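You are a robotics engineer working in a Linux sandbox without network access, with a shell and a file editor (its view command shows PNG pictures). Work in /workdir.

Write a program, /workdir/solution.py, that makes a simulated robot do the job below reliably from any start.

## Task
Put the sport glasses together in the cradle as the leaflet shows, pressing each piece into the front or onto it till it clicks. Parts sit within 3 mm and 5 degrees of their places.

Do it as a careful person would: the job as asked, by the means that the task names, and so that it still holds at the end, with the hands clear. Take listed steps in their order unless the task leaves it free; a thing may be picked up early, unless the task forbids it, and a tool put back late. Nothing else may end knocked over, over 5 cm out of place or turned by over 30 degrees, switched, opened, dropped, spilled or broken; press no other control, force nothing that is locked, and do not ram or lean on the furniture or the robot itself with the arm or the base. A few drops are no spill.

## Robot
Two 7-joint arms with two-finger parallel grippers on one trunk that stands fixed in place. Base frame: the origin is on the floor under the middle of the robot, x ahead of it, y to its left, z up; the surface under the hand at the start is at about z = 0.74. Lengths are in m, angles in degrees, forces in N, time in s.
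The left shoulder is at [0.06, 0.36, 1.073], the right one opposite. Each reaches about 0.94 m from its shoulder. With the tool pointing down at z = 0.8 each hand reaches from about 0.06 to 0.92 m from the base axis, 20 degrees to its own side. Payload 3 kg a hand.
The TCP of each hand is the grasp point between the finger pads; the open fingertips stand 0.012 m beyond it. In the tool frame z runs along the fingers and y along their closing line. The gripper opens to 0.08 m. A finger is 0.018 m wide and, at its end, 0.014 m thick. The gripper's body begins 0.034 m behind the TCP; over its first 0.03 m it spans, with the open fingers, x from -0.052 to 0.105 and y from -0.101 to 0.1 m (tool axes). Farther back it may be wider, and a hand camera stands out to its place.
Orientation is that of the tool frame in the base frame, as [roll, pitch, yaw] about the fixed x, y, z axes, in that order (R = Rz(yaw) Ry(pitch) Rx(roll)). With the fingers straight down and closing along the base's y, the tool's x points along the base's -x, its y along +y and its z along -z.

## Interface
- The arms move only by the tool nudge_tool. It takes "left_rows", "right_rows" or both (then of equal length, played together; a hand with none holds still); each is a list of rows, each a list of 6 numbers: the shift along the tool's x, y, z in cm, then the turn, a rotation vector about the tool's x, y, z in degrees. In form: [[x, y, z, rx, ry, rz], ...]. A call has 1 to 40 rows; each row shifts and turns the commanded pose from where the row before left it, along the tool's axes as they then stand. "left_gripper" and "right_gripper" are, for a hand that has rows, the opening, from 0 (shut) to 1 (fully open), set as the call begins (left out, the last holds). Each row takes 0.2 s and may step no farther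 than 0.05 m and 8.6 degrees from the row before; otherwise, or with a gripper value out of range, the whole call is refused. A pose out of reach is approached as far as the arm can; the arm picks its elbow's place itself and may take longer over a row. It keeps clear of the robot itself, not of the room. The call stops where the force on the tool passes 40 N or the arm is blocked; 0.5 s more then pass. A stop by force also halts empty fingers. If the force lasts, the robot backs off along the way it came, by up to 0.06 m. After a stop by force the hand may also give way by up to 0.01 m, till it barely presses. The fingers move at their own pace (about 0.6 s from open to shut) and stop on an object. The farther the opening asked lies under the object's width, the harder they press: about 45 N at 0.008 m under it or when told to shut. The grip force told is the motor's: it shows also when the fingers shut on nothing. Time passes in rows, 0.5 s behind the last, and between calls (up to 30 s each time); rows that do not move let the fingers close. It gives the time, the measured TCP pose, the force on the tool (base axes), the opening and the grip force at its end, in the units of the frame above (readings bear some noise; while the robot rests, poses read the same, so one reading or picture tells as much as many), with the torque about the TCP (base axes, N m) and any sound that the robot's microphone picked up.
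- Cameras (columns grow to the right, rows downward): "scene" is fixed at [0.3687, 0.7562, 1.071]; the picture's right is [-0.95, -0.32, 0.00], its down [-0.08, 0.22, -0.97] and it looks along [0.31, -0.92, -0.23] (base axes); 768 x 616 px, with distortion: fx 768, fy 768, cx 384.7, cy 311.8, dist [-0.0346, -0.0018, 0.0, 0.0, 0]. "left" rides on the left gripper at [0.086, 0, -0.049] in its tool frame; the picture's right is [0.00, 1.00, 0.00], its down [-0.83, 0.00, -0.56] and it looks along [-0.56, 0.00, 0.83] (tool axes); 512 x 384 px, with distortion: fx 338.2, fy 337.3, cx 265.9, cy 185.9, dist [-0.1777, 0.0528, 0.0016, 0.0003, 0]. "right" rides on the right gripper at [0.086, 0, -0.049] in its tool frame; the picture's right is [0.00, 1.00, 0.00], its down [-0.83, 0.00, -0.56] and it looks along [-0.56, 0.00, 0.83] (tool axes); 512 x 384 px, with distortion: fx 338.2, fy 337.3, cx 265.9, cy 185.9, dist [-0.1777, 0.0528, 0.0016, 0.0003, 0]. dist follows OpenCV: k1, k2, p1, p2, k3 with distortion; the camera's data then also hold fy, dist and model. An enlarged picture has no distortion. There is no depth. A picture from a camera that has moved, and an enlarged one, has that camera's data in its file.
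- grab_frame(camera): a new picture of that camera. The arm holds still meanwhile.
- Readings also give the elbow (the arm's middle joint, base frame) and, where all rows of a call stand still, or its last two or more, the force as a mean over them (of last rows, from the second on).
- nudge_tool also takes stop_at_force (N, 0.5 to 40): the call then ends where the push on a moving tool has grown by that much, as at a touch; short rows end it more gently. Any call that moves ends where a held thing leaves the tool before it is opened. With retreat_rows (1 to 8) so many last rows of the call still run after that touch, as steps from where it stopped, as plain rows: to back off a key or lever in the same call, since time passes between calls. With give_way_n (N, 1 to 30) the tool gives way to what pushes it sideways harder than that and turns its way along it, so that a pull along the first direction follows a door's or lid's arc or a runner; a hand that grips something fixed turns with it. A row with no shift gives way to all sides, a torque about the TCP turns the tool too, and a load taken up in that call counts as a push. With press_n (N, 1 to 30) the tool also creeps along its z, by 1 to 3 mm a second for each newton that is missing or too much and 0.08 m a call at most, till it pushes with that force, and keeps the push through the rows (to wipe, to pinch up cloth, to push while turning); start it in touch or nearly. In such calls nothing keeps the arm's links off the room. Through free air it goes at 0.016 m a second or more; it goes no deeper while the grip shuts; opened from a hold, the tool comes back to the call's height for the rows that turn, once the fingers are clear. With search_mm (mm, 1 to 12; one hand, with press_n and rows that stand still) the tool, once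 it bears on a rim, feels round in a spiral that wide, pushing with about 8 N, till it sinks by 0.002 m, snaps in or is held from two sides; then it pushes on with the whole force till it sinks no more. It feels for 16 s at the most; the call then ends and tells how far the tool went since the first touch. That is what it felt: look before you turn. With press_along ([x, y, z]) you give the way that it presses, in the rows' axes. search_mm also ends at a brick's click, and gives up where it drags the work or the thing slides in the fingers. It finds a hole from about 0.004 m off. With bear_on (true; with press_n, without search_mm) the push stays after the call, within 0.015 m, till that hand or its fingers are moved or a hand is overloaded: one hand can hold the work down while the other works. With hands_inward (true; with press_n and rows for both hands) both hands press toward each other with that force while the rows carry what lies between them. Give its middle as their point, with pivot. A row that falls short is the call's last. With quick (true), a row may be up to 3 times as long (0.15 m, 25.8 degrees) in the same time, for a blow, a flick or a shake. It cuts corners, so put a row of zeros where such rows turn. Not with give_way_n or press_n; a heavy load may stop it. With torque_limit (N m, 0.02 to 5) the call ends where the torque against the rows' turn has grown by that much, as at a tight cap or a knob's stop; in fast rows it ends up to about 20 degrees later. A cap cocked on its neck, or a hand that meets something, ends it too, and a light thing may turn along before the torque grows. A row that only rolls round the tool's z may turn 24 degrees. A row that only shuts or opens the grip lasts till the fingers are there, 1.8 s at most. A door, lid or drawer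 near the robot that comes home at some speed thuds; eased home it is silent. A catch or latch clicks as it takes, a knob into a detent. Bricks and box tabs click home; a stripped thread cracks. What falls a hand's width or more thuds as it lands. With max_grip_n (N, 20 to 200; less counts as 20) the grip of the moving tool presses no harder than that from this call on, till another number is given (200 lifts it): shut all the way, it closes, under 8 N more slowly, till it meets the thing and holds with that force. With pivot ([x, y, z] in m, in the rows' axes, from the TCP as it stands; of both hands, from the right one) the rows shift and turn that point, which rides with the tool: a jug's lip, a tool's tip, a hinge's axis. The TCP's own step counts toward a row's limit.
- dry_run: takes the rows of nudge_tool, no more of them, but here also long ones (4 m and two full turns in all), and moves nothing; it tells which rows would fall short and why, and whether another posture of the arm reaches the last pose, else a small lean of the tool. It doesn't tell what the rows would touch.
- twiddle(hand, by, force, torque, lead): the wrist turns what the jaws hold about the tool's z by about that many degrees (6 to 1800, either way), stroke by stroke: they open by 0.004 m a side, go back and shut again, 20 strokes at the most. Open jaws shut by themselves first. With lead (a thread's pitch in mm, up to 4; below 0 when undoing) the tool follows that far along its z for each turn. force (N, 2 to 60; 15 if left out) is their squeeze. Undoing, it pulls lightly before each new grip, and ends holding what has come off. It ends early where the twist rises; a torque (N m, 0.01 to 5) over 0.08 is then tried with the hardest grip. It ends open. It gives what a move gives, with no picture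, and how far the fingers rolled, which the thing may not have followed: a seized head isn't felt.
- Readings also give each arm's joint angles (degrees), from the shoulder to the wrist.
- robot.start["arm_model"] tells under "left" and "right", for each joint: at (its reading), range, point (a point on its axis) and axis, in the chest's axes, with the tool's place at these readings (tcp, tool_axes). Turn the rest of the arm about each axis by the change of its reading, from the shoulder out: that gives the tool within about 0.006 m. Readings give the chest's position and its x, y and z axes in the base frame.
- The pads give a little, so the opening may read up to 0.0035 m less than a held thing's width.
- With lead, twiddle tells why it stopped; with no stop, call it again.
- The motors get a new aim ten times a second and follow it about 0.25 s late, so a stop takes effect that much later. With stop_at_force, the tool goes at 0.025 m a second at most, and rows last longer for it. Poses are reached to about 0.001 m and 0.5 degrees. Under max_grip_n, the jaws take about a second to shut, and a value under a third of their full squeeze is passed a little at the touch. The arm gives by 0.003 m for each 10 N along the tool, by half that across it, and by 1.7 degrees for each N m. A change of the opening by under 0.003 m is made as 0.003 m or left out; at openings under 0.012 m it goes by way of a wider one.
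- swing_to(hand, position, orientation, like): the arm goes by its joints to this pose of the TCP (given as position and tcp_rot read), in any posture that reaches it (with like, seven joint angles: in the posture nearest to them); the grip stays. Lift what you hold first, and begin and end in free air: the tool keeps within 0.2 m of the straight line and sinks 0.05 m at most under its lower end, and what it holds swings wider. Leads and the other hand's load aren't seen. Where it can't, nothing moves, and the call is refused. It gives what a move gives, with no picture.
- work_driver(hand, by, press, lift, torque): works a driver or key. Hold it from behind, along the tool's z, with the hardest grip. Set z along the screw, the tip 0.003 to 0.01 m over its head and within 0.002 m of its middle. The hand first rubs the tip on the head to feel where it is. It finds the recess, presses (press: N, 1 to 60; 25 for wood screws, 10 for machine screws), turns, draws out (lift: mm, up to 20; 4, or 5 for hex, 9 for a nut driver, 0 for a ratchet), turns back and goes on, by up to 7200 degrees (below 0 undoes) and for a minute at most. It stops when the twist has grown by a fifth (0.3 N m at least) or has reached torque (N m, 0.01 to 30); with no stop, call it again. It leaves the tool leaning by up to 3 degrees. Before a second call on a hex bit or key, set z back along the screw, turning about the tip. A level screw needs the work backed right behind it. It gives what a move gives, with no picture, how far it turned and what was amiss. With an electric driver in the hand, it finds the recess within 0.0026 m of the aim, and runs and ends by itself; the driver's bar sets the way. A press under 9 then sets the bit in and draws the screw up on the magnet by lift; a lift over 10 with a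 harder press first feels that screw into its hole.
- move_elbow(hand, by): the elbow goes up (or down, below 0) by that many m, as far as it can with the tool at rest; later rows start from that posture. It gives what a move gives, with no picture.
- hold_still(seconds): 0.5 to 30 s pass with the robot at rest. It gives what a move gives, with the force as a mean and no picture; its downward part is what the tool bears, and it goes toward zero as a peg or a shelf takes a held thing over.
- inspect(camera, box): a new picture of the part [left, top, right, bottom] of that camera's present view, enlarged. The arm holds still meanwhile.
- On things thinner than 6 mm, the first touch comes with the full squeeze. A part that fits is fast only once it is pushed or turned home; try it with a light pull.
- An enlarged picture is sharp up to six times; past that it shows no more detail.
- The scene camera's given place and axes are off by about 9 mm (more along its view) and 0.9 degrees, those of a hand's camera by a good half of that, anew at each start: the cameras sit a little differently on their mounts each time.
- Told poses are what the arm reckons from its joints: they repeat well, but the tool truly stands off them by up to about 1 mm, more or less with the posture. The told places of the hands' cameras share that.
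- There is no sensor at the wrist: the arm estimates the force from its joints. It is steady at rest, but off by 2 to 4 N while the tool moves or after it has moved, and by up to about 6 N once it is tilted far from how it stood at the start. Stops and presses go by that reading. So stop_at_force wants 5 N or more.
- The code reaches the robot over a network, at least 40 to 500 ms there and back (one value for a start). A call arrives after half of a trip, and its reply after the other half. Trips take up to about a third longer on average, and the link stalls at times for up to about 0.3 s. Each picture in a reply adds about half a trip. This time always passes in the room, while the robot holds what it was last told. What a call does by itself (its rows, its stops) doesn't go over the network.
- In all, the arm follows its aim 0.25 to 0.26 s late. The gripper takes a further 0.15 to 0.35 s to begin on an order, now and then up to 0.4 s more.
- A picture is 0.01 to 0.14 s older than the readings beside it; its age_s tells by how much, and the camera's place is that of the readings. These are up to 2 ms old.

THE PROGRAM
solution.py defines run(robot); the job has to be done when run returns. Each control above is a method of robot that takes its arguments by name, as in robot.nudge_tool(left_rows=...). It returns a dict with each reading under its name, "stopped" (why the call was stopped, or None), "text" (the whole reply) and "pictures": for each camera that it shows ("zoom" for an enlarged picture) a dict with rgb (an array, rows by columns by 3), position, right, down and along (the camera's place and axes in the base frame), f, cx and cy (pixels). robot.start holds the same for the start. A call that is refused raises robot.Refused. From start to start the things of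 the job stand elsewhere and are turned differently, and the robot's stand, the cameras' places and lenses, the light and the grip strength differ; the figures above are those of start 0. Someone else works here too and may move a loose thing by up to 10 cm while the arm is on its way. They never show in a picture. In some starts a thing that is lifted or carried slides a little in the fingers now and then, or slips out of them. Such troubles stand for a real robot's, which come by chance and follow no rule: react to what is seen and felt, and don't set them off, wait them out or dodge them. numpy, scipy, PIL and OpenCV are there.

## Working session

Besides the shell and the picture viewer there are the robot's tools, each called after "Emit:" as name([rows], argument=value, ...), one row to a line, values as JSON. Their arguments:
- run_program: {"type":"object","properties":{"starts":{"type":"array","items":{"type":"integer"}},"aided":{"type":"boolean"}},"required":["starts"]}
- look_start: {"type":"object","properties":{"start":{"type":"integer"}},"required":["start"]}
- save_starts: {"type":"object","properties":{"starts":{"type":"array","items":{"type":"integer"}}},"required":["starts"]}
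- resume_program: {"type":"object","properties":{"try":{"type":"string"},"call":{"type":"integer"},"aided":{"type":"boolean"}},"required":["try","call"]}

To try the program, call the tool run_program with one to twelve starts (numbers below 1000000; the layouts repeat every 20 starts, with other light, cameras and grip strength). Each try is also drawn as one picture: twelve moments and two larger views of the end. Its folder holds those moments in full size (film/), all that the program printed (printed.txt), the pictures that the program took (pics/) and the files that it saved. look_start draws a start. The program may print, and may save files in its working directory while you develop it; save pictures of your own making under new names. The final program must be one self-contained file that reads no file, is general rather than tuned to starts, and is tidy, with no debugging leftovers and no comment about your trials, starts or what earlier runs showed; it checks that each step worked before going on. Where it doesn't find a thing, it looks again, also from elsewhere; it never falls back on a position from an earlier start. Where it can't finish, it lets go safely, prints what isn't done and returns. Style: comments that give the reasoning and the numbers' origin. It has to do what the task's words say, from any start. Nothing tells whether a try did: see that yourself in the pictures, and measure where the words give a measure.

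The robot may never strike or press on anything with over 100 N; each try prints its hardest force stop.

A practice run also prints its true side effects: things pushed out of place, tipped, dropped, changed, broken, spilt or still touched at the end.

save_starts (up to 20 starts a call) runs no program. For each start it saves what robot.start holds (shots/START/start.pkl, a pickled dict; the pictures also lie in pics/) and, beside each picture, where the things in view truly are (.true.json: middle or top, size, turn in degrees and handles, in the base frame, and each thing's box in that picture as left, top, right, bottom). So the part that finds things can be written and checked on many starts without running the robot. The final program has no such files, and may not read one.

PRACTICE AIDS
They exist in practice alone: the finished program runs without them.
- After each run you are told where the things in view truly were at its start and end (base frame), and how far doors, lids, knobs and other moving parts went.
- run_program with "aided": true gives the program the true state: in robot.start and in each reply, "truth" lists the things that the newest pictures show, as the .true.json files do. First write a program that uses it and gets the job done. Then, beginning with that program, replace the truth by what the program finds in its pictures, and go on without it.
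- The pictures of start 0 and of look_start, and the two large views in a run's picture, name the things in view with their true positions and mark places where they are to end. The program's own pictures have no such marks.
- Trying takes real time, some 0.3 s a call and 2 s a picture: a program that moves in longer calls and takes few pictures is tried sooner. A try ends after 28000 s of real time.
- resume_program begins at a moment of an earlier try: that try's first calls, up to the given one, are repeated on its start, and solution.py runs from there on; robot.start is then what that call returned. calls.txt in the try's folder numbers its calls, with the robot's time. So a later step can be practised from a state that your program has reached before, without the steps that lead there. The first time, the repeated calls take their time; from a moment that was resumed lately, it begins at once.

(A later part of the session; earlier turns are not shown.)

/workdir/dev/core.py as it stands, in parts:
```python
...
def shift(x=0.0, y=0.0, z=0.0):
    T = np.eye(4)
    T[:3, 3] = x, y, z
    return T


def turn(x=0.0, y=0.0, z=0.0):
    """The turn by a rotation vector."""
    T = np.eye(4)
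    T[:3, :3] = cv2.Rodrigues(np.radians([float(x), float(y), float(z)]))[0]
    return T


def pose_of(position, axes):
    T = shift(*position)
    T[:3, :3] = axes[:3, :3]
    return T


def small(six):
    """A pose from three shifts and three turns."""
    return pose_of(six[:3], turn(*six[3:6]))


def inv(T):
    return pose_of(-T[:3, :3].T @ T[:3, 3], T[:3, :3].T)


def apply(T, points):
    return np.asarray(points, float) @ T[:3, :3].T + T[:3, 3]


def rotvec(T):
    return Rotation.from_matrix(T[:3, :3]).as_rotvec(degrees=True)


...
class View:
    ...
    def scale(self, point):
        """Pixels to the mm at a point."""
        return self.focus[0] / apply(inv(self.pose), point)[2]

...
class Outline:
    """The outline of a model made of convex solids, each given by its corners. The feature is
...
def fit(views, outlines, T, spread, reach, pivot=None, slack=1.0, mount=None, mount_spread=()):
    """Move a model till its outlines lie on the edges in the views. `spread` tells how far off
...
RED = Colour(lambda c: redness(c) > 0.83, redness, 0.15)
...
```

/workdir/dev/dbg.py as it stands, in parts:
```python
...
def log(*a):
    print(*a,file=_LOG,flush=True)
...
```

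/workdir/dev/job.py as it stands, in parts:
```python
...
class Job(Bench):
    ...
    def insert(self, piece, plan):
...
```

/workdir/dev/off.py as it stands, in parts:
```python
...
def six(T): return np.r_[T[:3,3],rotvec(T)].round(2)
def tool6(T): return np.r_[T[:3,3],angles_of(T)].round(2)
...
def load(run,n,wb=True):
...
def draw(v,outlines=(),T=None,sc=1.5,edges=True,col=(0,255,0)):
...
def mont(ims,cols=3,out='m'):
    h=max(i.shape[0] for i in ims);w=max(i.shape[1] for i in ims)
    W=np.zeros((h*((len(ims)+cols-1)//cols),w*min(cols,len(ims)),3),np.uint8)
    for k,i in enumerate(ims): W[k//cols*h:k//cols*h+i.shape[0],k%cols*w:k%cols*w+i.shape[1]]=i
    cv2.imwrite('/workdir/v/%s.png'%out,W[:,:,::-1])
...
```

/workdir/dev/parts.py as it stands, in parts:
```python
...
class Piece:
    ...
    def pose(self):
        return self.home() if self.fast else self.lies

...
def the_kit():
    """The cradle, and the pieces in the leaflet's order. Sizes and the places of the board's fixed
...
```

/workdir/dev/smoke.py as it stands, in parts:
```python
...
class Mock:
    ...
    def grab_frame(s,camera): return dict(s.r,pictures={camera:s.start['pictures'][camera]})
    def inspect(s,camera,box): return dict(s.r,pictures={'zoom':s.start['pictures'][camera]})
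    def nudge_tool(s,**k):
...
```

View /workdir/v/m.png

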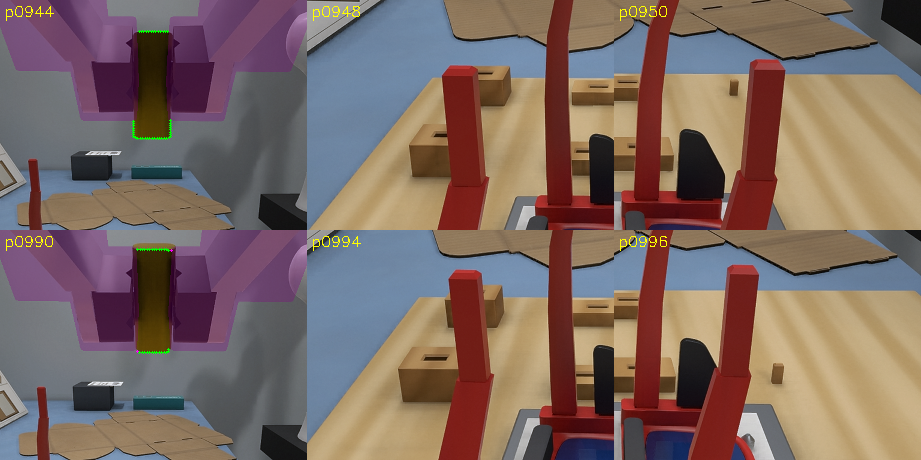

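```bash
cd /workdir; grep -h "fit sight_post" runs/020_*/log.txt runs/019_*/log.txt | sed -E "s/ +/ /g" | cut -c1-160; cat dev/ins.py; python3 dev/ins.py runs/020_start{0,1,13,3,5,6} | grep -i "ear\|start"| cut -c1-220
```

```text
 fit sight_post ['p0886', 'p0888'] [-70.84 21.66 18.5 0. 0. 1.1 ] by [ 0.45 -1.16 -0.74 0. 0. 0. ] share 0.77
 fit sight_post ['p0964', 'p0966'] [70.13 24.36 18.5 0. 0. 1.1 ] by [-1.57 -1.43 -1.69 0. 0. 0. ] share 0.87
 fit sight_post ['p0868', 'p0870'] [-72.51 23.82 18.5 0. 0. -1.16] by [-0.73 -1.37 0.71 0. 0. 0. ] share 0.87
 fit sight_post ['p0954', 'p0956'] [68.46 20.98 18.5 0. 0. -1.16] by [ 1.97 1.31 -1.71 0. 0. 0. ] share 0.81
 fit sight_post ['p0992', 'p0994'] [-70.26 22.19 18.5 0. 0. -0.81] by [-0.41 -0.44 0.14 0. 0. 0. ] share 0.89
 fit sight_post ['p1029', 'p1031'] [70.73 20.19 18.5 0. 0. -0.81] by [-0.32 1.33 -1.86 0. 0. 0. ] share 0.95
 fit sight_post ['p0874', 'p0876'] [-70.24 22.32 18.5 0. 0. 1.28] by [-1.79 -2.06 0.24 0. 0. 0. ] share 0.75
 fit sight_post ['p0914', 'p0916'] [70.72 25.48 18.5 0. 0. 1.28] by [-2.08 -1.57 -1.25 0. 0. 0. ] share 0.84
 fit sight_post ['p0948', 'p0950'] [-71.52 22.65 18.5 0. 0. -0.68] by [-3.27 0.14 0.35 0. 0. 0. ] share 0.74
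 fit sight_post ['p0994', 'p0996'] [-71.52 22.65 18.5 0. 0. -0.68] by [ 9.2 1.94 -0.52 0. 0. 0. ] share 0.75
 fit sight_post ['p1082', 'p1084'] [-71.52 22.65 18.5 0. 0. -0.68] by [0. 0. 0. 0. 0. 0.] share 0.00
 fit sight_post ['p1092', 'p1094'] [-71.52 22.65 18.5 0. 0. -0.68] by [0. 0. 0. 0. 0. 0.] share 0.00
 fit sight_post ['p1138', 'p1140'] [-71.52 22.65 18.5 0. 0. -0.68] by [0. 0. 0. 0. 0. 0.] share 0.00
 fit sight_post ['p1148', 'p1150'] [-71.52 22.65 18.5 0. 0. -0.68] by [0. 0. 0. 0. 0. 0.] share 0.00
 fit sight_post ['p1193', 'p1195'] [-71.52 22.65 18.5 0. 0. -0.68] by [0. 0. 0. 0. 0. 0.] share 0.00
 fit sight_post ['p1203', 'p1205'] [-71.52 22.65 18.5 0. 0. -0.68] by [0. 0. 0. 0. 0. 0.] share 0.00
 fit sight_post ['p0916', 'p0918'] [-72.87 20.03 18.5 0. 0. 0.95] by [ 0.27 -1.01 -0.93 0. 0. 0. ] share 0.83
 fit sight_post ['p1002', 'p1004'] [68.11 22.38 18.5 0. 0. 0.95] by [ 1.43 -0.06 -1.34 0. 0. 0. ] share 0.76
 fit sight_post ['p0750', 'p0752'] [-71.19 28.05 18.5 0. 0. -0.35] by [ 0.27 -2.41 -0.25 0. 0. 0. ] share 0.90
 fit sight_post ['p0787', 'p0789'] [69.8 27.18 18.5 0. 0. -0.35] by [ 1.94 -0.41 -1.17 0. 0. 0. ] share 0.77
 fit sight_post ['p1068', 'p1070'] [-66.94 23.51 18.5 0. 0. -1.27] by [-2.78 -1.34 -1.76 0. 0. 0. ] share 0.90
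 fit sight_post ['p1146', 'p1148'] [74.03 20.38 18.5 0. 0. -1.27] by [-1.82 0.93 -2.18 0. 0. 0. ] share 0.86
 fit sight_post ['p0834', 'p0836'] [-68.79 23.21 18.5 0. 0. -1.22] by [-1.86 0.8 0.25 0. 0. 0. ] share 0.82
 fit sight_post ['p0943', 'p0945'] [72.18 20.2 18.5 0. 0. -1.22] by [-1.23 0.39 -1.28 0. 0. 0. ] share 0.87
import sys,re,numpy as np
np.set_printoptions(precision=1,suppress=True,linewidth=200,floatmode='fixed')
for run in sys.argv[1:]:
    print('==',run); cur=None
    for l in open('/workdir/runs/%s/log.txt'%run):
        if l.startswith('OFFSET'): off=l.strip()
        if l.startswith('> insert'): off=''
        if l.startswith('> feel_in') and 'lens' not in l and 'front' not in l: cur=[l[10:].strip()]; P=[]
        if l.startswith('SEAT'): goal=np.array(l[6:-2].split(),float)[:3]
        m=re.match(r'\s+#(\d+) t=\S+ (\w) (\w+) \d+ to \[(.*?)\] err \[(.*?)\] F \[(.*?)\]',l)
        if m and cur:
            to,err,F=(np.array(m.group(k).split(),float) for k in(4,5,6))
            if m.group(3) in('touch','rub_in'):
                if not P: cur.append('%s y%.0f t%.0f'%(m.group(2),to[3],to[4]))
                P.append(to[:3]+err-goal); cur.append(m.group(3)[0]+str(P[-1]).replace('  ',' ')+('*' if 'snap' in l else ''))
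        if cur and (l.startswith('< insert') or l.startswith('<! insert') or l.startswith('> press_home')): print(*cur,off); cur=None
== runs/020_start0Traceback (most recent call last):
  File "/workdir/dev/ins.py", line 5, in <module>
    for l in open('/workdir/runs/%s/log.txt'%run):
             ~~~~^^^^^^^^^^^^^^^^^^^^^^^^^^^^^^^^
FileNotFoundError: [Errno 2] No such file or directory: '/workdir/runs/runs/020_start0/log.txt'
```

```bash
cd /workdir/dev; cat > /tmp/a.py <<'E'
import sys; sys.path.insert(0,'/workdir/dev')
from off import *
cr,P=the_kit(); r='/workdir/runs/020_start4'
t=P[9]
o=Outline(t.solids[-2:], RED.feature, RED.least, only=lambda p: p[:, 2] > 105)
V=[load(r,n) for n in (948,950)]
T0=shift(-71.52,22.65,18.5)@turn(z=-0.68)
T,s,_=fit(V,[o],T0,(4,4,2,0,0,0),6,slack=0); print(six(T),s)
for v in V: print(v.pose[:3,3], v.scale(apply(T,(6.9,-6,125))), tool6(v.tool))
mont([draw(v,[o],T,sc=1.2) for v in V]+[draw(v,[o],T0,sc=1.2) for v in V],2)
for t in V[0].d['truth']:
    if 'temple' in t['name'] or 'front' in t['name']: print(t)
print(V[0].d['kit'])
E
OMP_NUM_THREADS=1 python3 /tmp/a.py
```

```text
[-74.79  22.79  18.85   0.     0.    -0.68] 0.7416788567086207
[-172.88  -17.48  192.63] 9.00970851653376 [-75.08 -19.   207.23 -90.63 -39.88   0.28]
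[-172.21   52.02  192.96] 9.01733766019673 [-74.42  50.26 207.57 -90.76 -39.88   0.21]
{'name': 'frame front', 'centre': [0.537, 0.099, 0.769], 'size': [0.15, 0.055, 0.013], 'yaw': -93.0, 'tilt': 0, 'foot_top_z': [0.763, 0.776]}
{'name': 'left sport temple', 'centre': [0.548, 0.031, 0.833], 'size': [0.012, 0.015, 0.13], 'yaw': -92.0, 'tilt': 0, 'foot_top_z': [0.768, 0.898]}
{'name': 'right sport temple', 'centre': [0.554, 0.166, 0.833], 'size': [0.012, 0.015, 0.13], 'yaw': -93.0, 'tilt': 0, 'foot_top_z': [0.768, 0.898]}
[[ -0.03   1.    -0.   531.94]
 [ -1.    -0.03   0.    98.53]
 [  0.     0.     1.   749.54]
 [  0.     0.     0.     1.  ]]
```

View /workdir/v/m.png

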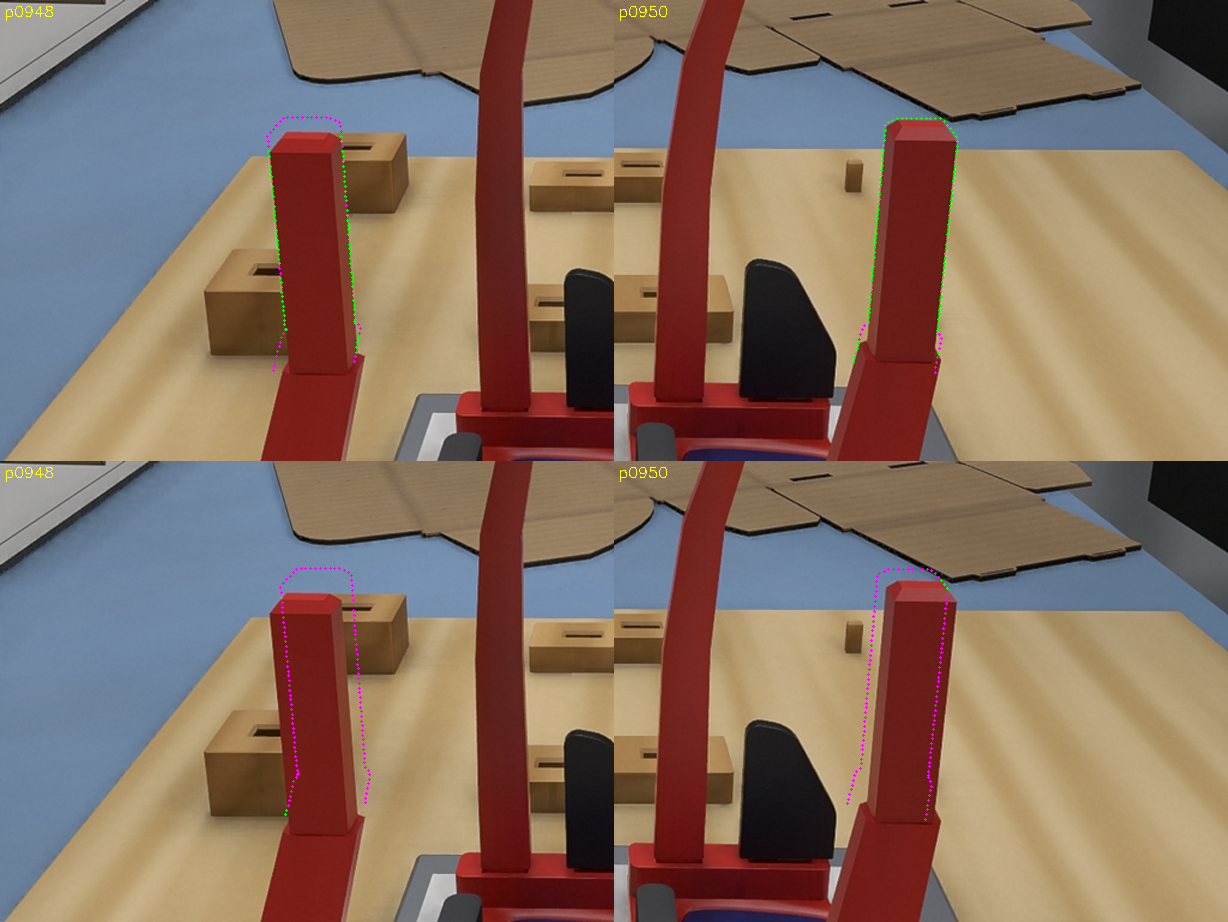

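```bash
cd /workdir; python3 dev/ins.py 020_start{0,1,13,3,4,5,6,7} | cut -c1-260
```

```text
== 020_start0
nose pad #366 l y-88 t10 t[0.2 0.1 4.8] r[0.5 0.1 0.2]* 
nose pad #469 l y-89 t10 t[ 0.3 -0.0 4.3] r[ 0.3 -0.4 -0.3]* 
brow pad #537 l y-90 t-0 t[-0.2 1.1 5.4] r[0.5 0.5 1.5] t[0.3 0.6 0.2]* 
brow pad #646 l y-90 t0 t[0.2 0.2 4.4] r[0.1 0.1 1.4] t[0.5 0.5 0.2]* 
side shield #676 l y0 t-10 t[ 0.0 -0.2 2.6] t[-0.3 1.0 2.4]* 
side shield #709 r y-0 t5 t[-0.5 0.4 2.8] t[-0.7 0.9 1.2]* 
temple #787 r y1 t-15 t[1.0 1.1 1.3] t[-0.7 3.7 -0.6]* 
temple #822 r y0 t6 t[ 0.1 0.7 15.0] t[-0.7 -5.6 14.8] t[-2.2 -1.7 13.4] t[-5.1 3.0 10.2] 
temple #845 r y1 t1 t[-0.9 0.1 9.3] t[0.2 1.0 3.4] t[0.6 2.0 2.6]* 
ear grip #888 l y-89 t-50 t[-0.1 0.9 -0.0] t[-0.6 1.6 -1.1]* 
ear grip #966 r y91 t-40 t[ 0.2 0.8 22.9] t[1.2 0.8 0.9] t[ 1.6 1.1 -0.1]* 
== 020_start1
nose pad #371 l y-90 t20 t[ 0.7 -0.2 5.8] r[0.8 0.0 0.8]* 
nose pad #483 l y-91 t15 t[1.1 0.7 5.5] r[1.3 0.5 1.0]* 
brow pad #597 l y-91 t5 t[0.7 0.7 0.3]* 
brow pad #662 l y-92 t0 t[ 0.4 -0.2 0.3]* 
side shield #689 l y-2 t-10 t[0.1 0.2 2.7] t[0.2 0.9 1.4]* 
side shield #726 r y1 t3 t[0.5 0.5 1.9] t[0.0 0.6 0.8]* 
temple #761 r y-1 t-19 t[ 0.4 -0.2 1.1] t[-0.3 0.0 -0.2]* 
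temple #796 r y-1 t-9 t[0.0 1.1 1.7] t[-0.2 2.0 0.6]* 
ear grip #870 l y-91 t-50 t[ 0.6 0.7 20.3] t[ 1.2 -0.4 -1.3] t[ 1.0 0.2 -2.6]* 
ear grip #956 r y89 t-50 t[ 1.0 0.3 23.6] t[ 0.6 -0.2 23.9] t[0.4 0.5 1.1] t[ 0.5 1.3 -0.3]* 
== 020_start13
nose pad #352 l y-90 t-10 t[-0.3 0.0 0.4]* 
nose pad #463 l y-90 t5 t[0.1 0.3 4.3]* r[0.9 0.3 0.3] 
brow pad #568 r y90 t10 t[0.4 0.0 4.4] r[0.5 0.0 1.2] t[0.2 0.3 0.1]* 
brow pad #680 l y-91 t0 t[0.3 0.8 2.0] t[0.3 0.6 0.6]* 
side shield #713 r y-1 t5 t[-0.6 0.0 1.2] t[-0.6 0.8 0.2]* 
side shield #744 r y-0 t5 t[0.1 1.4 0.3]* 
temple #849 r y-1 t8 t[0.8 0.9 3.0] t[-1.1 3.1 0.9]* 
temple #884 r y-1 t6 t[-0.9 0.3 2.8] t[-0.4 0.5 1.7]* 
ear grip #994 l y-91 t-40 t[ 0.2 0.3 -0.4] t[-0.2 0.3 -1.7]* 
ear grip #1031 r y89 t-50 t[0.0 0.2 1.2] t[-0.6 0.4 -0.2]* 
== 020_start3
nose pad #363 r y91 t10 t[-0.2 -0.2 5.3] r[-0.1 -0.0 1.8] t[-0.5 -0.3 0.4]* 
nose pad #481 r y90 t15 t[-0.1 -0.3 5.1] r[0.1 0.3 1.5] t[0.3 0.2 0.4]* 
brow pad #557 l y-90 t10 t[ 0.6 -0.2 4.9] r[ 0.9 -0.2 0.5]* 
brow pad #664 l y-91 t10 t[ 0.3 -0.3 1.9] t[0.8 0.1 0.7]* 
side shield #695 l y1 t-0 t[ 0.1 -0.1 2.5]* 
side shield #730 r y2 t5 t[0.0 0.4 1.3] t[-0.5 0.9 0.4]* 
temple #765 r y1 t11 t[0.4 0.8 1.4] t[-0.5 3.8 0.1]* 
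temple #800 r y1 t12 t[0.2 0.8 1.6] t[-1.3 3.3 0.3]* 
ear grip #876 l y-89 t-40 t[ 0.2 1.2 -0.1] t[ 0.2 1.0 -1.6]* 
ear grip #916 r y91 t-40 t[ 0.4 -0.2 0.9] t[ 0.4 0.9 -0.3]* 
== 020_start4
nose pad #370 r y89 t10 t[0.3 0.0 7.1] r[-0.6 0.6 7.2] r[-0.9 -0.7 2.7] t[-1.0 0.1 0.1]* 
nose pad #504 r y89 t5 t[0.1 0.2 7.3] r[ 0.2 -0.3 3.1] t[-0.6 -0.2 1.0]* 
brow pad #626 r y89 t0 t[-0.3 0.1 2.4] t[-0.4 0.1 0.9]* 
brow pad #732 r y89 t5 t[-0.0 0.3 3.4] r[-0.5 0.3 1.6]* 
side shield #760 r y-0 t5 t[-0.2 0.2 1.5]* 
side shield #789 r y0 t5 t[-1.1 0.0 2.5] t[-1.5 0.5 0.9]* 
temple #824 r y-1 t8 t[-1.0 1.0 2.1] t[-2.4 1.9 -0.0]* 
temple #859 r y-0 t12 t[0.0 0.8 1.8] t[-1.0 2.8 0.3]* 
ear grip #950 l y-91 t-40 t[ 0.1 0.3 21.5] t[ 1.2 0.1 21.8] t[ 0.3 1.7 21.6] t[-0.6 0.8 21.7] t[-0.5 0.2 -2.4] t[ -5.4  1.1 -37.7] t[ -4.9  0.5 -74.1] 
ear grip #996 l y-91 t-35 t[-0.2 1.5 20.1] t[ 1.7 0.4 18.4] t[ 1.7 1.3 18.1] t[ 3.0  0.6 -19.4] 
== 020_start5
nose pad #354 r y90 t10 t[0.3 0.2 5.0] r[-0.2 -0.1 0.2]* 
nose pad #455 r y89 t15 t[ 0.1 -0.2 5.0] r[ 0.5 -0.1 2.0] t[-0.1 -0.3 0.9]* 
brow pad #638 l y-90 t5 t[0.4 0.3 1.6] t[0.4 0.7 0.3]* 
brow pad #705 l y-90 t0 t[0.1 0.2 0.4]* 
side shield #737 r y-1 t5 t[-1.1 -0.1 7.6] r[-1.3 0.7 7.3] r[-1.7 1.0 7.1] r[-1.1 0.1 6.7] r[-0.1 0.8 1.3] t[-0.7 1.0 -0.2]* 
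side shield #772 r y1 t5 t[0.1 0.9 1.4] t[0.4 1.1 0.2]* 
temple #842 r y1 t6 t[-0.3 0.7 2.3] t[-0.6 0.9 0.3]* 
temple #877 r y1 t11 t[0.7 1.0 2.4] t[0.5 4.1 1.0]* 
ear grip #918 l y-89 t-40 t[-0.3 0.5 21.3] t[ 1.2 0.6 -0.1] t[ 0.9 0.8 -1.4]* 
ear grip #1004 r y91 t-50 t[-0.2 -0.1 0.4] t[ 0.9 0.2 -0.9]* 
== 020_start6
nose pad #298 r y91 t0 t[-0.3 0.6 1.5] t[-0.4 0.8 -1.7]* 
nose pad #372 r y90 t5 t[0.3 0.5 4.9]* r[0.3 0.5 0.7] 
brow pad #478 l y-89 t10 t[-0.2 0.8 5.3] r[0.4 0.7 0.6]* 
brow pad #544 r y90 t0 t[-0.5 0.2 1.8] t[-0.1 0.1 0.4]* 
side shield #577 l y1 t5 t[-0.1 1.0 2.8] t[-0.2 1.8 1.9]* 
side shield #608 l y0 t-5 t[0.0 0.4 3.1] t[0.9 0.4 1.7]* 
temple #643 l y0 t-4 t[0.1 0.7 2.8] t[0.2 0.9 1.5]* 
temple #678 r y-0 t8 t[0.0 1.4 1.8] t[-0.9 3.6 0.2]* 
ear grip #752 l y-90 t-50 t[-0.2 0.6 -0.6] t[-0.1 1.6 -2.1]* 
ear grip #789 r y90 t-50 t[ 0.3 0.1 22.1] t[ 0.2 0.4 21.9] t[-0.0 0.5 0.7] t[ 0.2 1.1 -0.5]* 
== 020_start7
nose pad #335 r y89 t-0 t[-0.1 0.0 1.7] t[0.2 0.6 0.2]* 
nose pad #404 l y-90 t10 t[0.6 0.3 4.4]* r[1.0 0.3 0.3] 
brow pad #472 l y-90 t0 t[0.1 0.4 4.9] r[0.3 0.1 1.0] t[ 0.8 0.4 -0.0]* 
brow pad #587 l y-90 t-0 t[ 0.6 -0.0 0.7]* 
```

```bash
cd /workdir/dev; cat > /tmp/a.py <<'E'
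import sys,re; sys.path.insert(0,'/workdir/dev')
from off import *
cr,P=the_kit()
for r in sorted(glob.glob('/workdir/runs/020_*')+glob.glob('/workdir/runs/019_*')):
  J={int(l.split()[0]):l.split()[2:12] for l in open(r+'/joints.txt')}
  for l in open(r+'/log.txt'):
    m=re.match(r"\s+fit sight_post \['p(\d+)', 'p(\d+)'\] \[(.*?)\] by \[(.*?)\] share (.*)",l)
    if not m or float(m.group(5))<0.3: continue
    T0=small(np.array(m.group(3).split(),float)); by=np.array(m.group(4).split(),float)
    t=P[9] if T0[0,3]<0 else P[10]
    o=Outline(t.solids[-1:], RED.feature, RED.least, only=lambda p: p[:, 2] > 115)
    out=[]
    for n in m.group(1),m.group(2):
        v=load(r,int(n))
        T,s,_=fit([v],[o],shift(0,*by[1:3])@T0,(0,4,4,3,0,0),4,pivot=shift(*apply(T0,t.solids[-1][-1])))
        out.append(str((apply(T,t.solids[-1][-1])-apply(T0,t.solids[-1][-1]))[1:].round(2))+' roll %.1f s%.2f'%(rotvec(T)[0],s))
    print(r[-12:],m.group(1),v.d['side'][0],tool6(v.tool)[3:5].round(),by[:3],*out,J[int(m.group(1))-1][4:7],J[int(m.group(2))-1][4:7])
E
OMP_NUM_THREADS=1 python3 /tmp/a.py; ls /workdir/runs/020_start4/pics | sed -n 1,5p; tail -3 /workdir/runs/020_start4/calls.txt | cut -c1-200
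```

```text
s/019_start2 1068 l [-91. -50.] [-2.78 -1.34 -1.76] [-0.33 -2.23] roll -0.3 s1.00 [-2.11 -0.83] roll -0.5 s1.00 ['82.6', '80.3', '-127.9'] ['84.8', '84.4', '-121.7']
s/019_start2 1146 r [ 90. -44.] [-1.82  0.93 -2.18] [1.47 0.73] roll 0.3 s0.96 [0.13 0.45] roll 0.9 s0.99 ['43.7', '39.1', '-98.6'] ['52.2', '33.7', '-104.3']
s/019_start9 0834 l [-91. -40.] [-1.86  0.8   0.25] [ 1.39 -0.49] roll -0.1 s0.99 [ 0.13 -0.04] roll -0.1 s1.00 ['15.6', '28.5', '-86.4'] ['10.1', '35.1', '-83.8']
s/019_start9 0943 r [ 89. -50.] [-1.23  0.39 -1.28] [0.67 0.73] roll -0.1 s0.97 [0.   1.29] roll -0.1 s0.99 ['80.9', '61.0', '-126.0'] ['79.6', '52.1', '-128.0']
s/020_start0 0886 l [-89. -50.] [ 0.45 -1.16 -0.74] [-1.26 -0.68] roll -0.2 s1.00 [-0.98  0.06] roll -0.2 s1.00 ['28.0', '42.4', '-103.6'] ['21.5', '49.2', '-98.4']
s/020_start0 0964 r [ 91. -40.] [-1.57 -1.43 -1.69] [-0.7   1.15] roll -0.8 s0.95 [-1.72  0.34] roll -0.3 s0.99 ['44.9', '46.9', '-96.5'] ['50.2', '40.4', '-101.0']
s/020_start1 0868 l [-91. -50.] [-0.73 -1.37  0.71] [-1.19  0.55] roll 0.1 s1.00 [-1.68 -0.13] roll 0.2 s1.00 ['-13.8', '43.6', '-79.7'] ['-13.4', '52.1', '-81.3']
s/020_start1 0954 r [ 89. -50.] [ 1.97  1.31 -1.71] [ 1.03 -0.52] roll -0.4 s1.00 [ 2.4  -1.05] roll -0.1 s0.98 ['10.8', '35.4', '-81.5'] ['14.6', '25.3', '-83.4']
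/020_start13 0992 l [-91. -40.] [-0.41 -0.44  0.14] [-0.3  -0.02] roll -0.2 s0.99 [-0.57 -0.04] roll -0.1 s0.99 ['16.2', '32.6', '-83.6'] ['11.0', '40.2', '-81.6']
/020_start13 1029 r [ 89. -50.] [-0.32  1.33 -1.86] [1.52 0.36] roll -0.0 s1.00 [1.37 0.41] roll -0.8 s0.99 ['-31.7', '40.7', '-64.2'] ['-33.3', '33.6', '-60.8']
s/020_start3 0874 l [-89. -40.] [-1.79 -2.06  0.24] [-1.39 -0.55] roll -0.9 s1.00 [-2.59  0.97] roll -0.2 s0.99 ['73.8', '55.4', '-119.1'] ['75.5', '63.7', '-117.2']
s/020_start3 0914 r [ 92. -40.] [-2.08 -1.57 -1.25] [-0.6   1.55] roll -0.9 s1.00 [-2.04  0.49] roll -0.3 s0.99 ['63.1', '49.9', '-113.9'] ['64.9', '43.7', '-115.8']
s/020_start4 0948 l [-91. -40.] [-3.27  0.14  0.35] [ 1.14 -2.52] roll 0.4 s0.99 [-0.98 -1.07] roll 0.0 s1.00 ['56.8', '48.3', '-122.3'] ['43.7', '44.8', '-114.0']
s/020_start4 0994 l [-91. -34.] [ 9.2   1.94 -0.52] [-0.74 -0.13] roll -0.2 s0.64 [4.48 0.29] roll -0.0 s0.65 ['51.5', '45.7', '-117.8'] ['37.1', '42.5', '-108.5']
s/020_start5 0916 l [-89. -40.] [ 0.27 -1.01 -0.93] [-1.14 -0.52] roll 0.1 s0.99 [-0.98 -0.93] roll 0.3 s0.99 ['13.9', '33.2', '-87.1'] ['8.5', '40.4', '-84.2']
s/020_start5 1002 r [ 91. -50.] [ 1.43 -0.06 -1.34] [-0.58 -0.68] roll -0.1 s1.00 [ 0.38 -0.8 ] roll 0.2 s1.00 ['67.8', '50.3', '-120.1'] ['72.9', '46.8', '-124.5']
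s/020_start6 0750 l [-91. -50.] [ 0.27 -2.41 -0.25] [-2.54 -0.2 ] roll 0.2 s0.99 [-2.36 -0.11] roll 0.4 s0.99 ['70.6', '66.4', '-130.2'] ['72.6', '72.9', '-126.6']
s/020_start6 0787 r [ 89. -50.] [ 1.94 -0.41 -1.17] [-0.96  0.18] roll -0.5 s1.00 [ 0.44 -0.77] roll -0.3 s0.99 ['28.8', '27.7', '-92.6'] ['35.2', '20.0', '-96.8']
000_left.json
000_left.png
000_right.json
000_right.png
000_scene.json
1215 1880.8 s nudge_tool
1216 1881.0 s dry_run
1217 1884.7 s nudge_tool
```

```bash
cd /workdir/runs/020_start4; ls pics | wc -l; ls pics | tail -30 | tr '\n' ' '; cat pics/$(ls pics | grep json | tail -3 | head -1); ls p*.png | wc -l; sed -n 945,952p calls.txt
```

```text
342
849_zoom.json 849_zoom.png 866_zoom.json 866_zoom.png 870_zoom.json 870_zoom.png 882_zoom.json 882_zoom.png 885_zoom.json 885_zoom.png 902_zoom.json 902_zoom.png 906_zoom.json 906_zoom.png 917_zoom.json 917_zoom.png 920_zoom.json 920_zoom.png 945_zoom.json 945_zoom.png 956_zoom.json 956_zoom.png 979_zoom.json 979_zoom.png 983_zoom.json 983_zoom.png 987_zoom.json 987_zoom.png 995_zoom.json 995_zoom.png {"position": [0.4798, 0.04, 0.8529], "right": [-0.5268, -0.85, 0.0006], "down": [-0.5201, 0.3228, 0.7908], "along": [-0.6723, 0.4163, -0.6121], "f": 1144.1, "cx": 260.9, "cy": 210.9, "age_s": 0.052}168
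945 1468.3 s dry_run
946 1470.5 s nudge_tool
947 1471.5 s nudge_tool
948 1471.6 s inspect
949 1472.8 s nudge_tool
950 1473.0 s inspect
951 1474.6 s nudge_tool
952 1475.9 s nudge_tool
```

```bash
cd /workdir/dev; cat > settle.py <<'E'
import sys,re,json; sys.path.insert(0,'/workdir/dev')
from off import *
for r in sys.argv[1:]:
    r='/workdir/runs/'+r
    js=sorted([f for f in glob.glob(r+'/pics/*.json') if not os.path.basename(f).startswith('000') and 'true' not in f],key=lambda f:int(os.path.basename(f).split('_')[0]))
    ps=sorted(glob.glob(r+'/p[0-9]*.pkl')); why={l.split()[1]:l.split()[3] for l in open(r+'/log.txt') if l.startswith('   pic')}
    print(r,len(js),len(ps)); R=[]
    for j,p in zip(js,ps):
        t=json.load(open(j)); d=pickle.load(open(p,'rb'))
        C=pose_of(np.array(t['position'])*1000,Rotation.from_matrix(np.column_stack([t['right'],t['down'],t['along']])).as_matrix())
        R.append((p[-9:-4],d['side'],inv(d['kit']@d['tool'])@C,t['age_s']))
    for side in('left','right'):
        M=[x for x in R if x[1]==side]; M0=M[0][2]; D=np.array([six(inv(M0)@x[2]) for x in M]); D-=np.median(D,0)
        print(side,D.std(0),np.abs(D).max(0))
        for x,dd in zip(M,D):
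            if why[x[0]]=='sight_post': print('  ',x[0],dd,x[3])
E
python3 settle.py 020_start4 020_start3 019_start2
```

```text
/workdir/runs/020_start4 168 168
left [0.28 0.31 0.26 0.11 0.09 0.05] [0.78 1.21 0.72 0.28 0.26 0.15]
   p0948 [ 0.39  1.21  0.6  -0.06 -0.    0.04] 0.05
   p0950 [ 0.39 -0.08  0.12 -0.07  0.1  -0.06] 0.048
   p0994 [ 0.16  0.84  0.18 -0.1  -0.03  0.  ] 0.024
   p0996 [ 0.07 -0.16  0.26 -0.18  0.07 -0.05] 0.049
   p1082 [-0.21 -0.08  0.06  0.07 -0.01  0.01] 0.041
   p1084 [-0.4  -0.22  0.34  0.06  0.1   0.06] 0.049
   p1092 [-0.01 -0.23  0.34  0.07 -0.01 -0.02] 0.05
   p1094 [0.21 0.18 0.2  0.03 0.01 0.04] 0.054
   p1138 [-0.77 -0.56  0.16  0.04 -0.1   0.03] 0.035
   p1140 [ 0.02  0.77 -0.26  0.06  0.1  -0.01] 0.046
   p1148 [-0.78 -0.14 -0.28  0.06 -0.1   0.  ] 0.033
   p1150 [0.17 0.36 0.19 0.07 0.1  0.08] 0.025
   p1193 [-0.5  -0.01 -0.33  0.07 -0.12  0.01] 0.031
   p1195 [-0.17  0.01  0.07  0.07 -0.    0.  ] 0.05
   p1203 [ 0.12 -0.02  0.17  0.06 -0.    0.  ] 0.029
   p1205 [ 0.02  0.24 -0.2   0.03  0.03 -0.02] 0.05
right [0.24 0.32 0.28 0.08 0.09 0.09] [0.84 1.55 1.02 0.23 0.23 0.2 ]
/workdir/runs/020_start3 123 123
left [0.23 0.31 0.32 0.05 0.07 0.05] [0.67 0.68 1.33 0.15 0.18 0.14]
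   p0874 [-0.25  0.23 -0.59  0.01  0.06  0.  ] 0.047
   p0876 [-0.06 -0.58  0.34  0.1  -0.02  0.02] 0.043
right [0.19 0.3  0.22 0.07 0.05 0.05] [0.56 0.74 0.8  0.25 0.18 0.1 ]
   p0914 [ 0.11 -0.53  0.26 -0.03  0.03 -0.06] 0.043
   p0916 [-0.01  0.5  -0.12  0.    0.   -0.06] 0.036
/workdir/runs/019_start2 140 140
left [0.29 0.24 0.25 0.06 0.06 0.05] [1.01 0.61 0.98 0.2  0.14 0.16]
   p1068 [ 0.36  0.44 -0.27 -0.01 -0.13  0.05] 0.037
   p1070 [-0.12 -0.18 -0.49 -0.01  0.06  0.07] 0.041
right [0.2  0.28 0.24 0.05 0.06 0.04] [0.51 0.88 0.91 0.14 0.13 0.09]
   p1146 [ 0.29 -0.69 -0.01 -0.12 -0.1  -0.04] 0.029
   p1148 [-0.43  0.54  0.01 -0.04  0.09 -0.02] 0.029
```

```bash
cd /workdir/runs; ls; grep -l "inspect\|grab_frame" */printed.txt */log.txt 2>/dev/null | head; grep -h -i -A3 "inspect\|grab_frame" 00[1-4]*/printed.txt 00[1-4]*/log.txt 2>/dev/null | cut -c1-300 | head -30
```

```text
002_start1
003_start4
004_start4
005_start6
007_start6
008_start19
009_start19
010_start19
011_start19
012_start19
013_start19
014_start10
014_start13
014_start16
014_start6
015_start13
015_start2
016_start1
016_start11
016_start13
016_start18
016_start9
017_start18
018_start1
018_start13
018_start18
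018_start2
018_start9
019_start0
019_start1
019_start13
019_start2
019_start9
020_start0
020_start1
020_start13
020_start3
020_start4
020_start5
020_start6
020_start7
```

```bash
cd /workdir
cp solution.py /tmp/sol020.py; cat > solution.py <<'E'
import numpy as np
def run(robot):
    def P(r): return r.get('time_s'), r.get('left_position'), r.get('left_tcp_rot')
    for rows in ([[0,3.5,-1.5,0,0,0]], [[0,-3.5,0,0,0,0]]*2, [[3,0,0,0,6,0]]*3, [[-3,0,0,0,-6,0]]*3+[[0]*6]*2):
        r=robot.nudge_tool(left_rows=rows); print('nudge',P(r))
        for k in range(3):
            r=robot.inspect(camera='left',box=[100,100,200,175]); print('  insp',P(r),r['pictures']['zoom']['position'],r['pictures']['zoom']['age_s'] if 'age_s' in r['pictures']['zoom'] else '')
        r=robot.nudge_tool(left_rows=[[0]*6]); print('  still',P(r))
    r=robot.inspect(camera='left',box=[100,100,200,175]); print([k for k in r], list(r['pictures']['zoom']))
    r=robot.grab_frame(camera='left'); print([k for k in r])
E
```

```text
(no output)
```

Emit:
run_program(starts=[4], aided=true)

```text
start 4: the program ran to its end; ended at 13 s after 22 calls; force stops 0; side effects: none; picture: runs/021_start4/film.png
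truly, at the start (base frame, m): frame front middle [0.636, 0.267, 0.767], turned -92.0 degrees; left mirror lens middle [0.52, 0.241, 0.764], turned -92.0 degrees; nose pad middle [0.685, 0.001, 0.744], turned -84.0 degrees; brow pad middle [0.416, -0.212, 0.746], turned -155.0 degrees; side shield middle [0.539, -0.13, 0.772], turned -92.0 degrees; left sport temple middle [0.618, -0.127, 0.816], turned -92.0 degrees; ear grip middle [0.325, -0.02, 0.744], turned -88.0 degrees; right mirror lens middle [0.522, 0.326, 0.764], turned -92.0 degrees; nose pad middle [0.371, 0.054, 0.753], turned -32.0 degrees; brow pad middle [0.619, -0.023, 0.753], turned -3.0 degrees; side shield middle [0.541, -0.044, 0.772], turned -92.0 degrees; right sport temple middle [0.62, -0.052, 0.816], turned -92.0 degrees; ear grip middle [0.622, -0.182, 0.749], turned -92.0 degrees; brown mailer left lid wing middle [0.561, -0.277, 0.741], turned to 0.0 degrees (shut 90.0, open 0.0); glazing cradle middle [0.532, 0.098, 0.759], turned -92.0 degrees; brown mailer tuck flap middle [0.678, -0.351, 0.741], turned to -0.0 degrees (shut 90.0, open 0.0)
truly, at the end (base frame, m): frame front middle [0.636, 0.267, 0.767], turned -92.0 degrees; left mirror lens middle [0.52, 0.241, 0.764], turned -92.0 degrees; nose pad middle [0.685, 0.001, 0.744], turned -84.0 degrees; brow pad middle [0.416, -0.212, 0.746], turned -155.0 degrees; side shield middle [0.539, -0.13, 0.772], turned -92.0 degrees; left sport temple middle [0.618, -0.127, 0.816], turned -92.0 degrees; ear grip middle [0.325, -0.02, 0.744], turned -88.0 degrees; right mirror lens middle [0.522, 0.326, 0.764], turned -92.0 degrees; nose pad middle [0.371, 0.054, 0.753], turned -32.0 degrees; brow pad middle [0.619, -0.023, 0.753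], turned -3.0 degrees; side shield middle [0.541, -0.044, 0.772], turned -92.0 degrees; right sport temple middle [0.62, -0.052, 0.816], turned -92.0 degrees; ear grip middle [0.622, -0.182, 0.749], turned -92.0 degrees; brown mailer left lid wing middle [0.561, -0.277, 0.741], turned to 0.0 degrees (shut 90.0, open 0.0); glazing cradle middle [0.532, 0.098, 0.759], turned -92.0 degrees; sport glasses leaflet middle [0.845, 0.053, 0.873], turned -80.0 degrees
truly, parts that move: brown mailer left lid wing turns from 90 (shut) to 0 (open) degrees: 0 at the start, 0 to 0 on the way, 0 at the end; brown mailer tuck flap turns from 90 (shut) to 0 (open) degrees: -0 at the start, -0 to -0 on the way, -0 at the end; brown mailer lid turns from 90 (shut) to 0 (open) degrees: -0 at the start, -0 to -0 on the way, -0 at the end
nudge (1.4, [0.6374, 0.2347, 1.0506], [180.0, 0.0, -180.0])
  insp (None, None, None) [0.5518 0.235  1.1002] 0.038
  insp (None, None, None) [0.5518 0.235  1.1001] 0.055
  insp (None, None, None) [0.5518 0.235  1.1001] 0.038
  still (3.0, [0.6374, 0.2347, 1.0506], [180.0, 0.0, -180.0])
nudge (4.1, [0.6378, 0.1649, 1.0502], [179.8, 0.0, -179.9])
  insp (None, None, None) [0.5515 0.1651 1.1004] 0.047
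  insp (None, None, None) [0.5515 0.1656 1.1005] 0.024
  insp (None, None, None) [0.5515 0.1655 1.1005] 0.024
  still (5.8, [0.6372, 0.1653, 1.051], [180.0, 0.0, 180.0])
nudge (7.1, [0.5482, 0.1644, 1.0597], [179.9, -17.7, -179.9])
  insp (None, None, None) [0.4823 0.1647 1.1334] 0.03
  insp (None, None, None) [0.4816 0.1658 1.1335] 0.047
  insp (None, None, None) [0.4817 0.1659 1.1335] 0.041
  still (8.8, [0.548, 0.1653, 1.0602], [179.9, -17.9, -179.9])
nudge (10.5, [0.6363, 0.165, 1.0413], [-180.0, -0.1, -179.9])
  insp (None, None, None) [0.5508 0.1653 1.091 ] 0.034
  insp (None, None, None) [0.5508 0.1653 1.0911] 0.027
  insp (None, None, None) [0.5508 0.1653 1.0911] 0.054
  still (12.2, [0.6363, 0.165, 1.0414], [-180.0, -0.1, -179.9])
['stopped', 'text', '4.68 times; it has an f, cx and cy of its own', 'truth', 'pictures'] ['position', 'right', 'down', 'along', 'f', 'cx', 'cy', 'age_s', 'rgb']
['stopped', 'text', 'taken', 'truth', 'pictures']
```

```bash
cd /workdir/runs; cp /tmp/sol020.py ../solution.py; for r in 020_start7 020_start4 020_start13; do echo $r; awk '($15>440 && ($13>390||$13<-390)) {if ($1>last+3) print $1,$2,$3,$4,$5,$6,$7,$8,$9; last=$1}' $r/joints.txt | head -24; done; awk '$1>=601 && $1<=626' 020_start7/joints.txt; grep -c SWING 020_*/log.txt; grep -B3 -A2 SWING 020_start4/log.txt | head -12 | cut -c1-170; grep -n swing 020_start4/calls.txt | head -3; sed -n 346,349p 020_start4/calls.txt
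```

```text
020_start7
21 1 6.4 -41.1 -12.2 136.5 -7.8 83.7 2.9
59 -1 -4.1 -28.8 1.6 128.5 0.8 80.0 -7.6
93 1 22.6 -44.8 -23.0 136.3 -16.2 86.1 12.1
107 -1 -2.8 -28.5 0.5 128.4 0.4 80.0 -7.0
280 1 40.7 -51.5 -34.0 134.8 -25.8 91.1 22.4
385 -1 34.1 -33.4 -28.0 128.1 -15.1 82.1 7.4
417 1 33.6 -49.3 -29.5 136.1 -22.2 88.8 19.1
455 -1 38.3 -34.8 -30.9 128.1 -17.2 82.7 9.6
495 1 41.8 -52.1 -34.4 134.6 -26.5 91.6 23.2
532 -1 63.4 -47.5 -45.5 126.4 -31.8 90.7 23.7
599 1 -15.6 -39.7 3.9 136.2 2.4 83.5 -8.0
624 -1 99.3 -82.4 -46.6 121.9 -57.0 120.3 48.9
636 -1 99.0 -82.0 -46.8 121.9 -57.0 119.9 48.1
648 -1 98.5 -80.9 -47.3 121.7 -56.4 119.2 47.6
660 -1 100.3 -83.0 -46.5 121.5 -57.5 121.1 49.3
672 -1 100.2 -83.0 -46.5 121.4 -57.5 121.0 48.5
684 -1 98.9 -81.6 -46.9 121.8 -56.9 119.7 47.9
696 -1 99.1 -82.2 -46.9 121.8 -56.9 119.9 48.4
708 -1 99.1 -81.8 -47.0 121.7 -57.0 119.8 48.2
720 -1 99.3 -82.3 -46.9 121.6 -57.1 120.1 48.5
732 -1 99.2 -82.1 -46.9 121.7 -57.0 120.0 48.1
744 -1 99.9 -82.5 -46.7 121.5 -57.4 120.7 48.7
756 -1 100.1 -83.0 -46.5 121.5 -57.5 120.9 48.9
768 -1 100.2 -83.2 -46.4 121.6 -57.7 121.1 48.8
020_start4
21 1 7.9 -59.2 -23.8 142.3 -20.2 94.4 -8.0
76 -1 -94.9 80.9 151.6 144.1 -30.3 112.4 69.3
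112 -1 -7.4 -65.2 13.0 147.2 12.1 97.6 1.4
140 1 7.0 -58.6 -23.6 142.2 -19.8 93.8 -8.9
158 -1 75.2 -76.2 -26.2 145.2 -26.6 107.6 61.7
232 1 4.9 -57.9 -22.9 142.4 -18.9 93.2 -10.7
310 -1 50.0 -67.0 -17.0 147.0 -15.6 98.8 42.5
347 1 105.6 59.6 -155.0 141.9 21.6 95.1 -60.9
351 1 -31.6 -52.1 -0.2 143.5 -0.2 88.3 -33.7
444 -1 50.0 -67.0 -16.8 147.0 -15.5 99.1 42.6
481 1 105.5 59.3 -155.0 141.9 21.6 95.0 -61.0
485 1 -31.6 -51.9 -0.4 143.5 -0.1 88.4 -33.7
520 -1 38.5 -64.3 -10.8 147.1 -9.9 96.8 34.4
562 1 105.8 59.5 -154.9 141.8 21.4 95.0 -60.8
566 1 -31.7 -51.9 -0.2 143.3 -0.2 88.5 -33.6
601 1 105.6 59.4 -154.7 141.8 21.7 94.9 -60.9
605 1 -31.6 -51.9 -0.4 143.3 -0.3 88.6 -33.9
927 -1 49.6 -67.0 -16.7 147.1 -15.3 98.8 42.5
1029 1 -141.2 75.2 145.4 139.7 -35.7 108.4 14.2
1060 1 107.1 59.2 -155.7 142.1 20.9 94.5 -59.9
1064 1 -31.7 -51.6 -0.4 143.1 0.0 88.8 -33.7
1217 1 -18.3 -52.1 -8.9 143.1 -6.9 88.8 -25.7
020_start13
21 1 15.0 -36.5 -7.1 134.0 -4.4 82.2 7.0
95 -1 100.0 57.2 -142.0 134.4 31.5 95.3 -51.1
99 -1 -20.6 -40.1 0.9 136.7 0.6 83.3 -17.4
105 1 12.6 -36.2 -5.3 133.9 -3.4 82.0 5.8
145 -1 6.6 -42.8 -18.4 136.3 -12.5 85.1 -3.2
219 1 8.0 -36.0 -1.9 133.8 -1.2 82.2 3.8
261 -1 12.1 -44.4 -22.3 136.4 -15.3 85.9 -0.4
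401 1 39.7 -40.9 -24.8 133.5 -16.2 84.6 18.9
443 -1 117.0 48.5 -150.5 135.7 22.0 88.8 -40.3
477 1 26.3 -38.0 -15.7 134.3 -9.7 82.5 11.7
625 -1 5.8 -42.8 -18.0 136.5 -12.2 84.9 -3.8
694 1 1.9 -36.5 2.5 134.5 1.5 81.6 0.6
899 -1 -40.4 -42.3 15.1 136.9 10.1 84.0 -27.3
1008 1 -39.1 -44.3 31.3 133.1 21.6 87.2 -19.5
1044 -1 -139.0 57.5 142.3 134.7 -31.4 95.1 17.9
601 -1 63.0 -47.2 -45.3 126.4 -31.5 90.5 23.5 456.0 56.0 -38 399.0 -250.0 450.0 -0.0 -0.0 0.0
602 -1 63.0 -47.2 -45.3 126.4 -31.5 90.5 23.5 456.0 56.0 -38 399.0 -250.0 450.0 -0.0 -0.0 0.0
603 -1 158.1 -59.4 -125.6 94.9 -66.2 50.8 53.9 580.0 29.0 -63 143.0 16.0 79.0 -0.0 -10.0 0.0
605 -1 157.3 -63.7 -124.0 93.6 -71.0 51.9 55.3 583.0 27.0 -63 143.0 17.0 58.0 -0.0 -10.0 0.0
606 -1 157.7 -64.8 -124.9 93.3 -72.1 50.6 55.8 583.0 26.0 -63 142.0 17.0 46.0 -0.0 -10.0 -0.0
607 -1 158.0 -65.5 -125.5 93.0 -72.6 50.1 56.1 584.0 25.0 -63 142.0 16.0 38.0 -0.0 -10.0 -0.0
608 -1 158.2 -65.8 -125.7 92.9 -72.9 49.9 56.2 585.0 25.0 -63 142.0 16.0 35.0 -0.0 -10.0 -0.0
609 -1 158.2 -65.7 -125.8 93.0 -73.2 49.7 56.5 584.0 25.0 -63 142.0 16.0 35.0 -0.0 -11.0 -0.0
610 -1 158.2 -65.7 -125.8 93.0 -73.2 49.7 56.5 584.0 25.0 -63 142.0 16.0 35.0 -0.0 -11.0 -0.0
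611 -1 157.1 -63.9 -124.2 94.1 -72.0 51.0 56.1 581.0 26.0 -63 142.0 16.0 55.0 -0.0 -11.0 -0.0
612 -1 155.8 -61.9 -122.2 95.1 -70.3 52.7 55.3 577.0 28.0 -63 142.0 15.0 80.0 -0.0 -11.0 -0.0
614 -1 163.7 -87.4 -94.6 105.6 -99.0 84.0 85.7 534.0 29.0 -86 -71.0 -162.0 97.0 -0.0 -10.0 0.0
622 -1 163.7 -87.3 -94.7 105.5 -98.9 83.9 85.6 534.0 28.0 -86 -71.0 -162.0 96.0 -0.0 -10.0 0.0
624 -1 99.3 -82.4 -46.6 121.9 -57.0 120.3 48.9 455.0 56.0 -38 400.0 -252.0 450.0 -0.0 -0.0 -0.0
626 -1 163.7 -87.0 -94.9 105.5 -98.6 83.6 85.6 534.0 29.0 -86 -71.0 -162.0 97.0 -0.0 -10.0 -0.0
020_start0/log.txt:0
020_start1/log.txt:3
020_start13/log.txt:3
020_start3/log.txt:4
020_start4/log.txt:7
020_start5/log.txt:5
020_start6/log.txt:1
020_start7/log.txt:0
> measure nose pad #74
> park  #74
   #76 t=109 r move 14 to [ 400. -250.  450.    0.    0.    0.] err [0.1 1.2 0.2] F [ 0.3  1.7 -0.3] w 79.5 0.1  
   SWING #77 [16.0, -62.7, 0.8, 147.7, 0.8, 95.2, 18.0] None
< park None  
   #80 t=119 r move 16 to [202.58 227.79  82.83 -30.   -18.     0.  ] err [1.9 1.8 0.7] F [0.5 0.3 1.2] w 79.5 0.1  
--
< measure True [  -1.04 -152.57    3.53   -0.      0.    -51.2 ] TRUE-est [ 0.3 -0.5  1.1] tilt 0 yaw 129
> park  #345
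   #347 t=531 l move 15 to [-400. -250.  450.    0.    0.    0.] err [ 0.1 -0.3  0.6] F [ 0.3 -0.3 -1. ] w 19.6 0.0  
   SWING #348 [-31.8, -51.8, -0.4, 143.3, -0.1, 88.7, -33.6] None
< park None  
77:77 114.5 s swing_to
348:348 537.7 s swing_to
482:482 757.9 s swing_to
346 527.2 s dry_run
347 530.9 s nudge_tool
348 537.7 s swing_to
349 538.8 s dry_run
```

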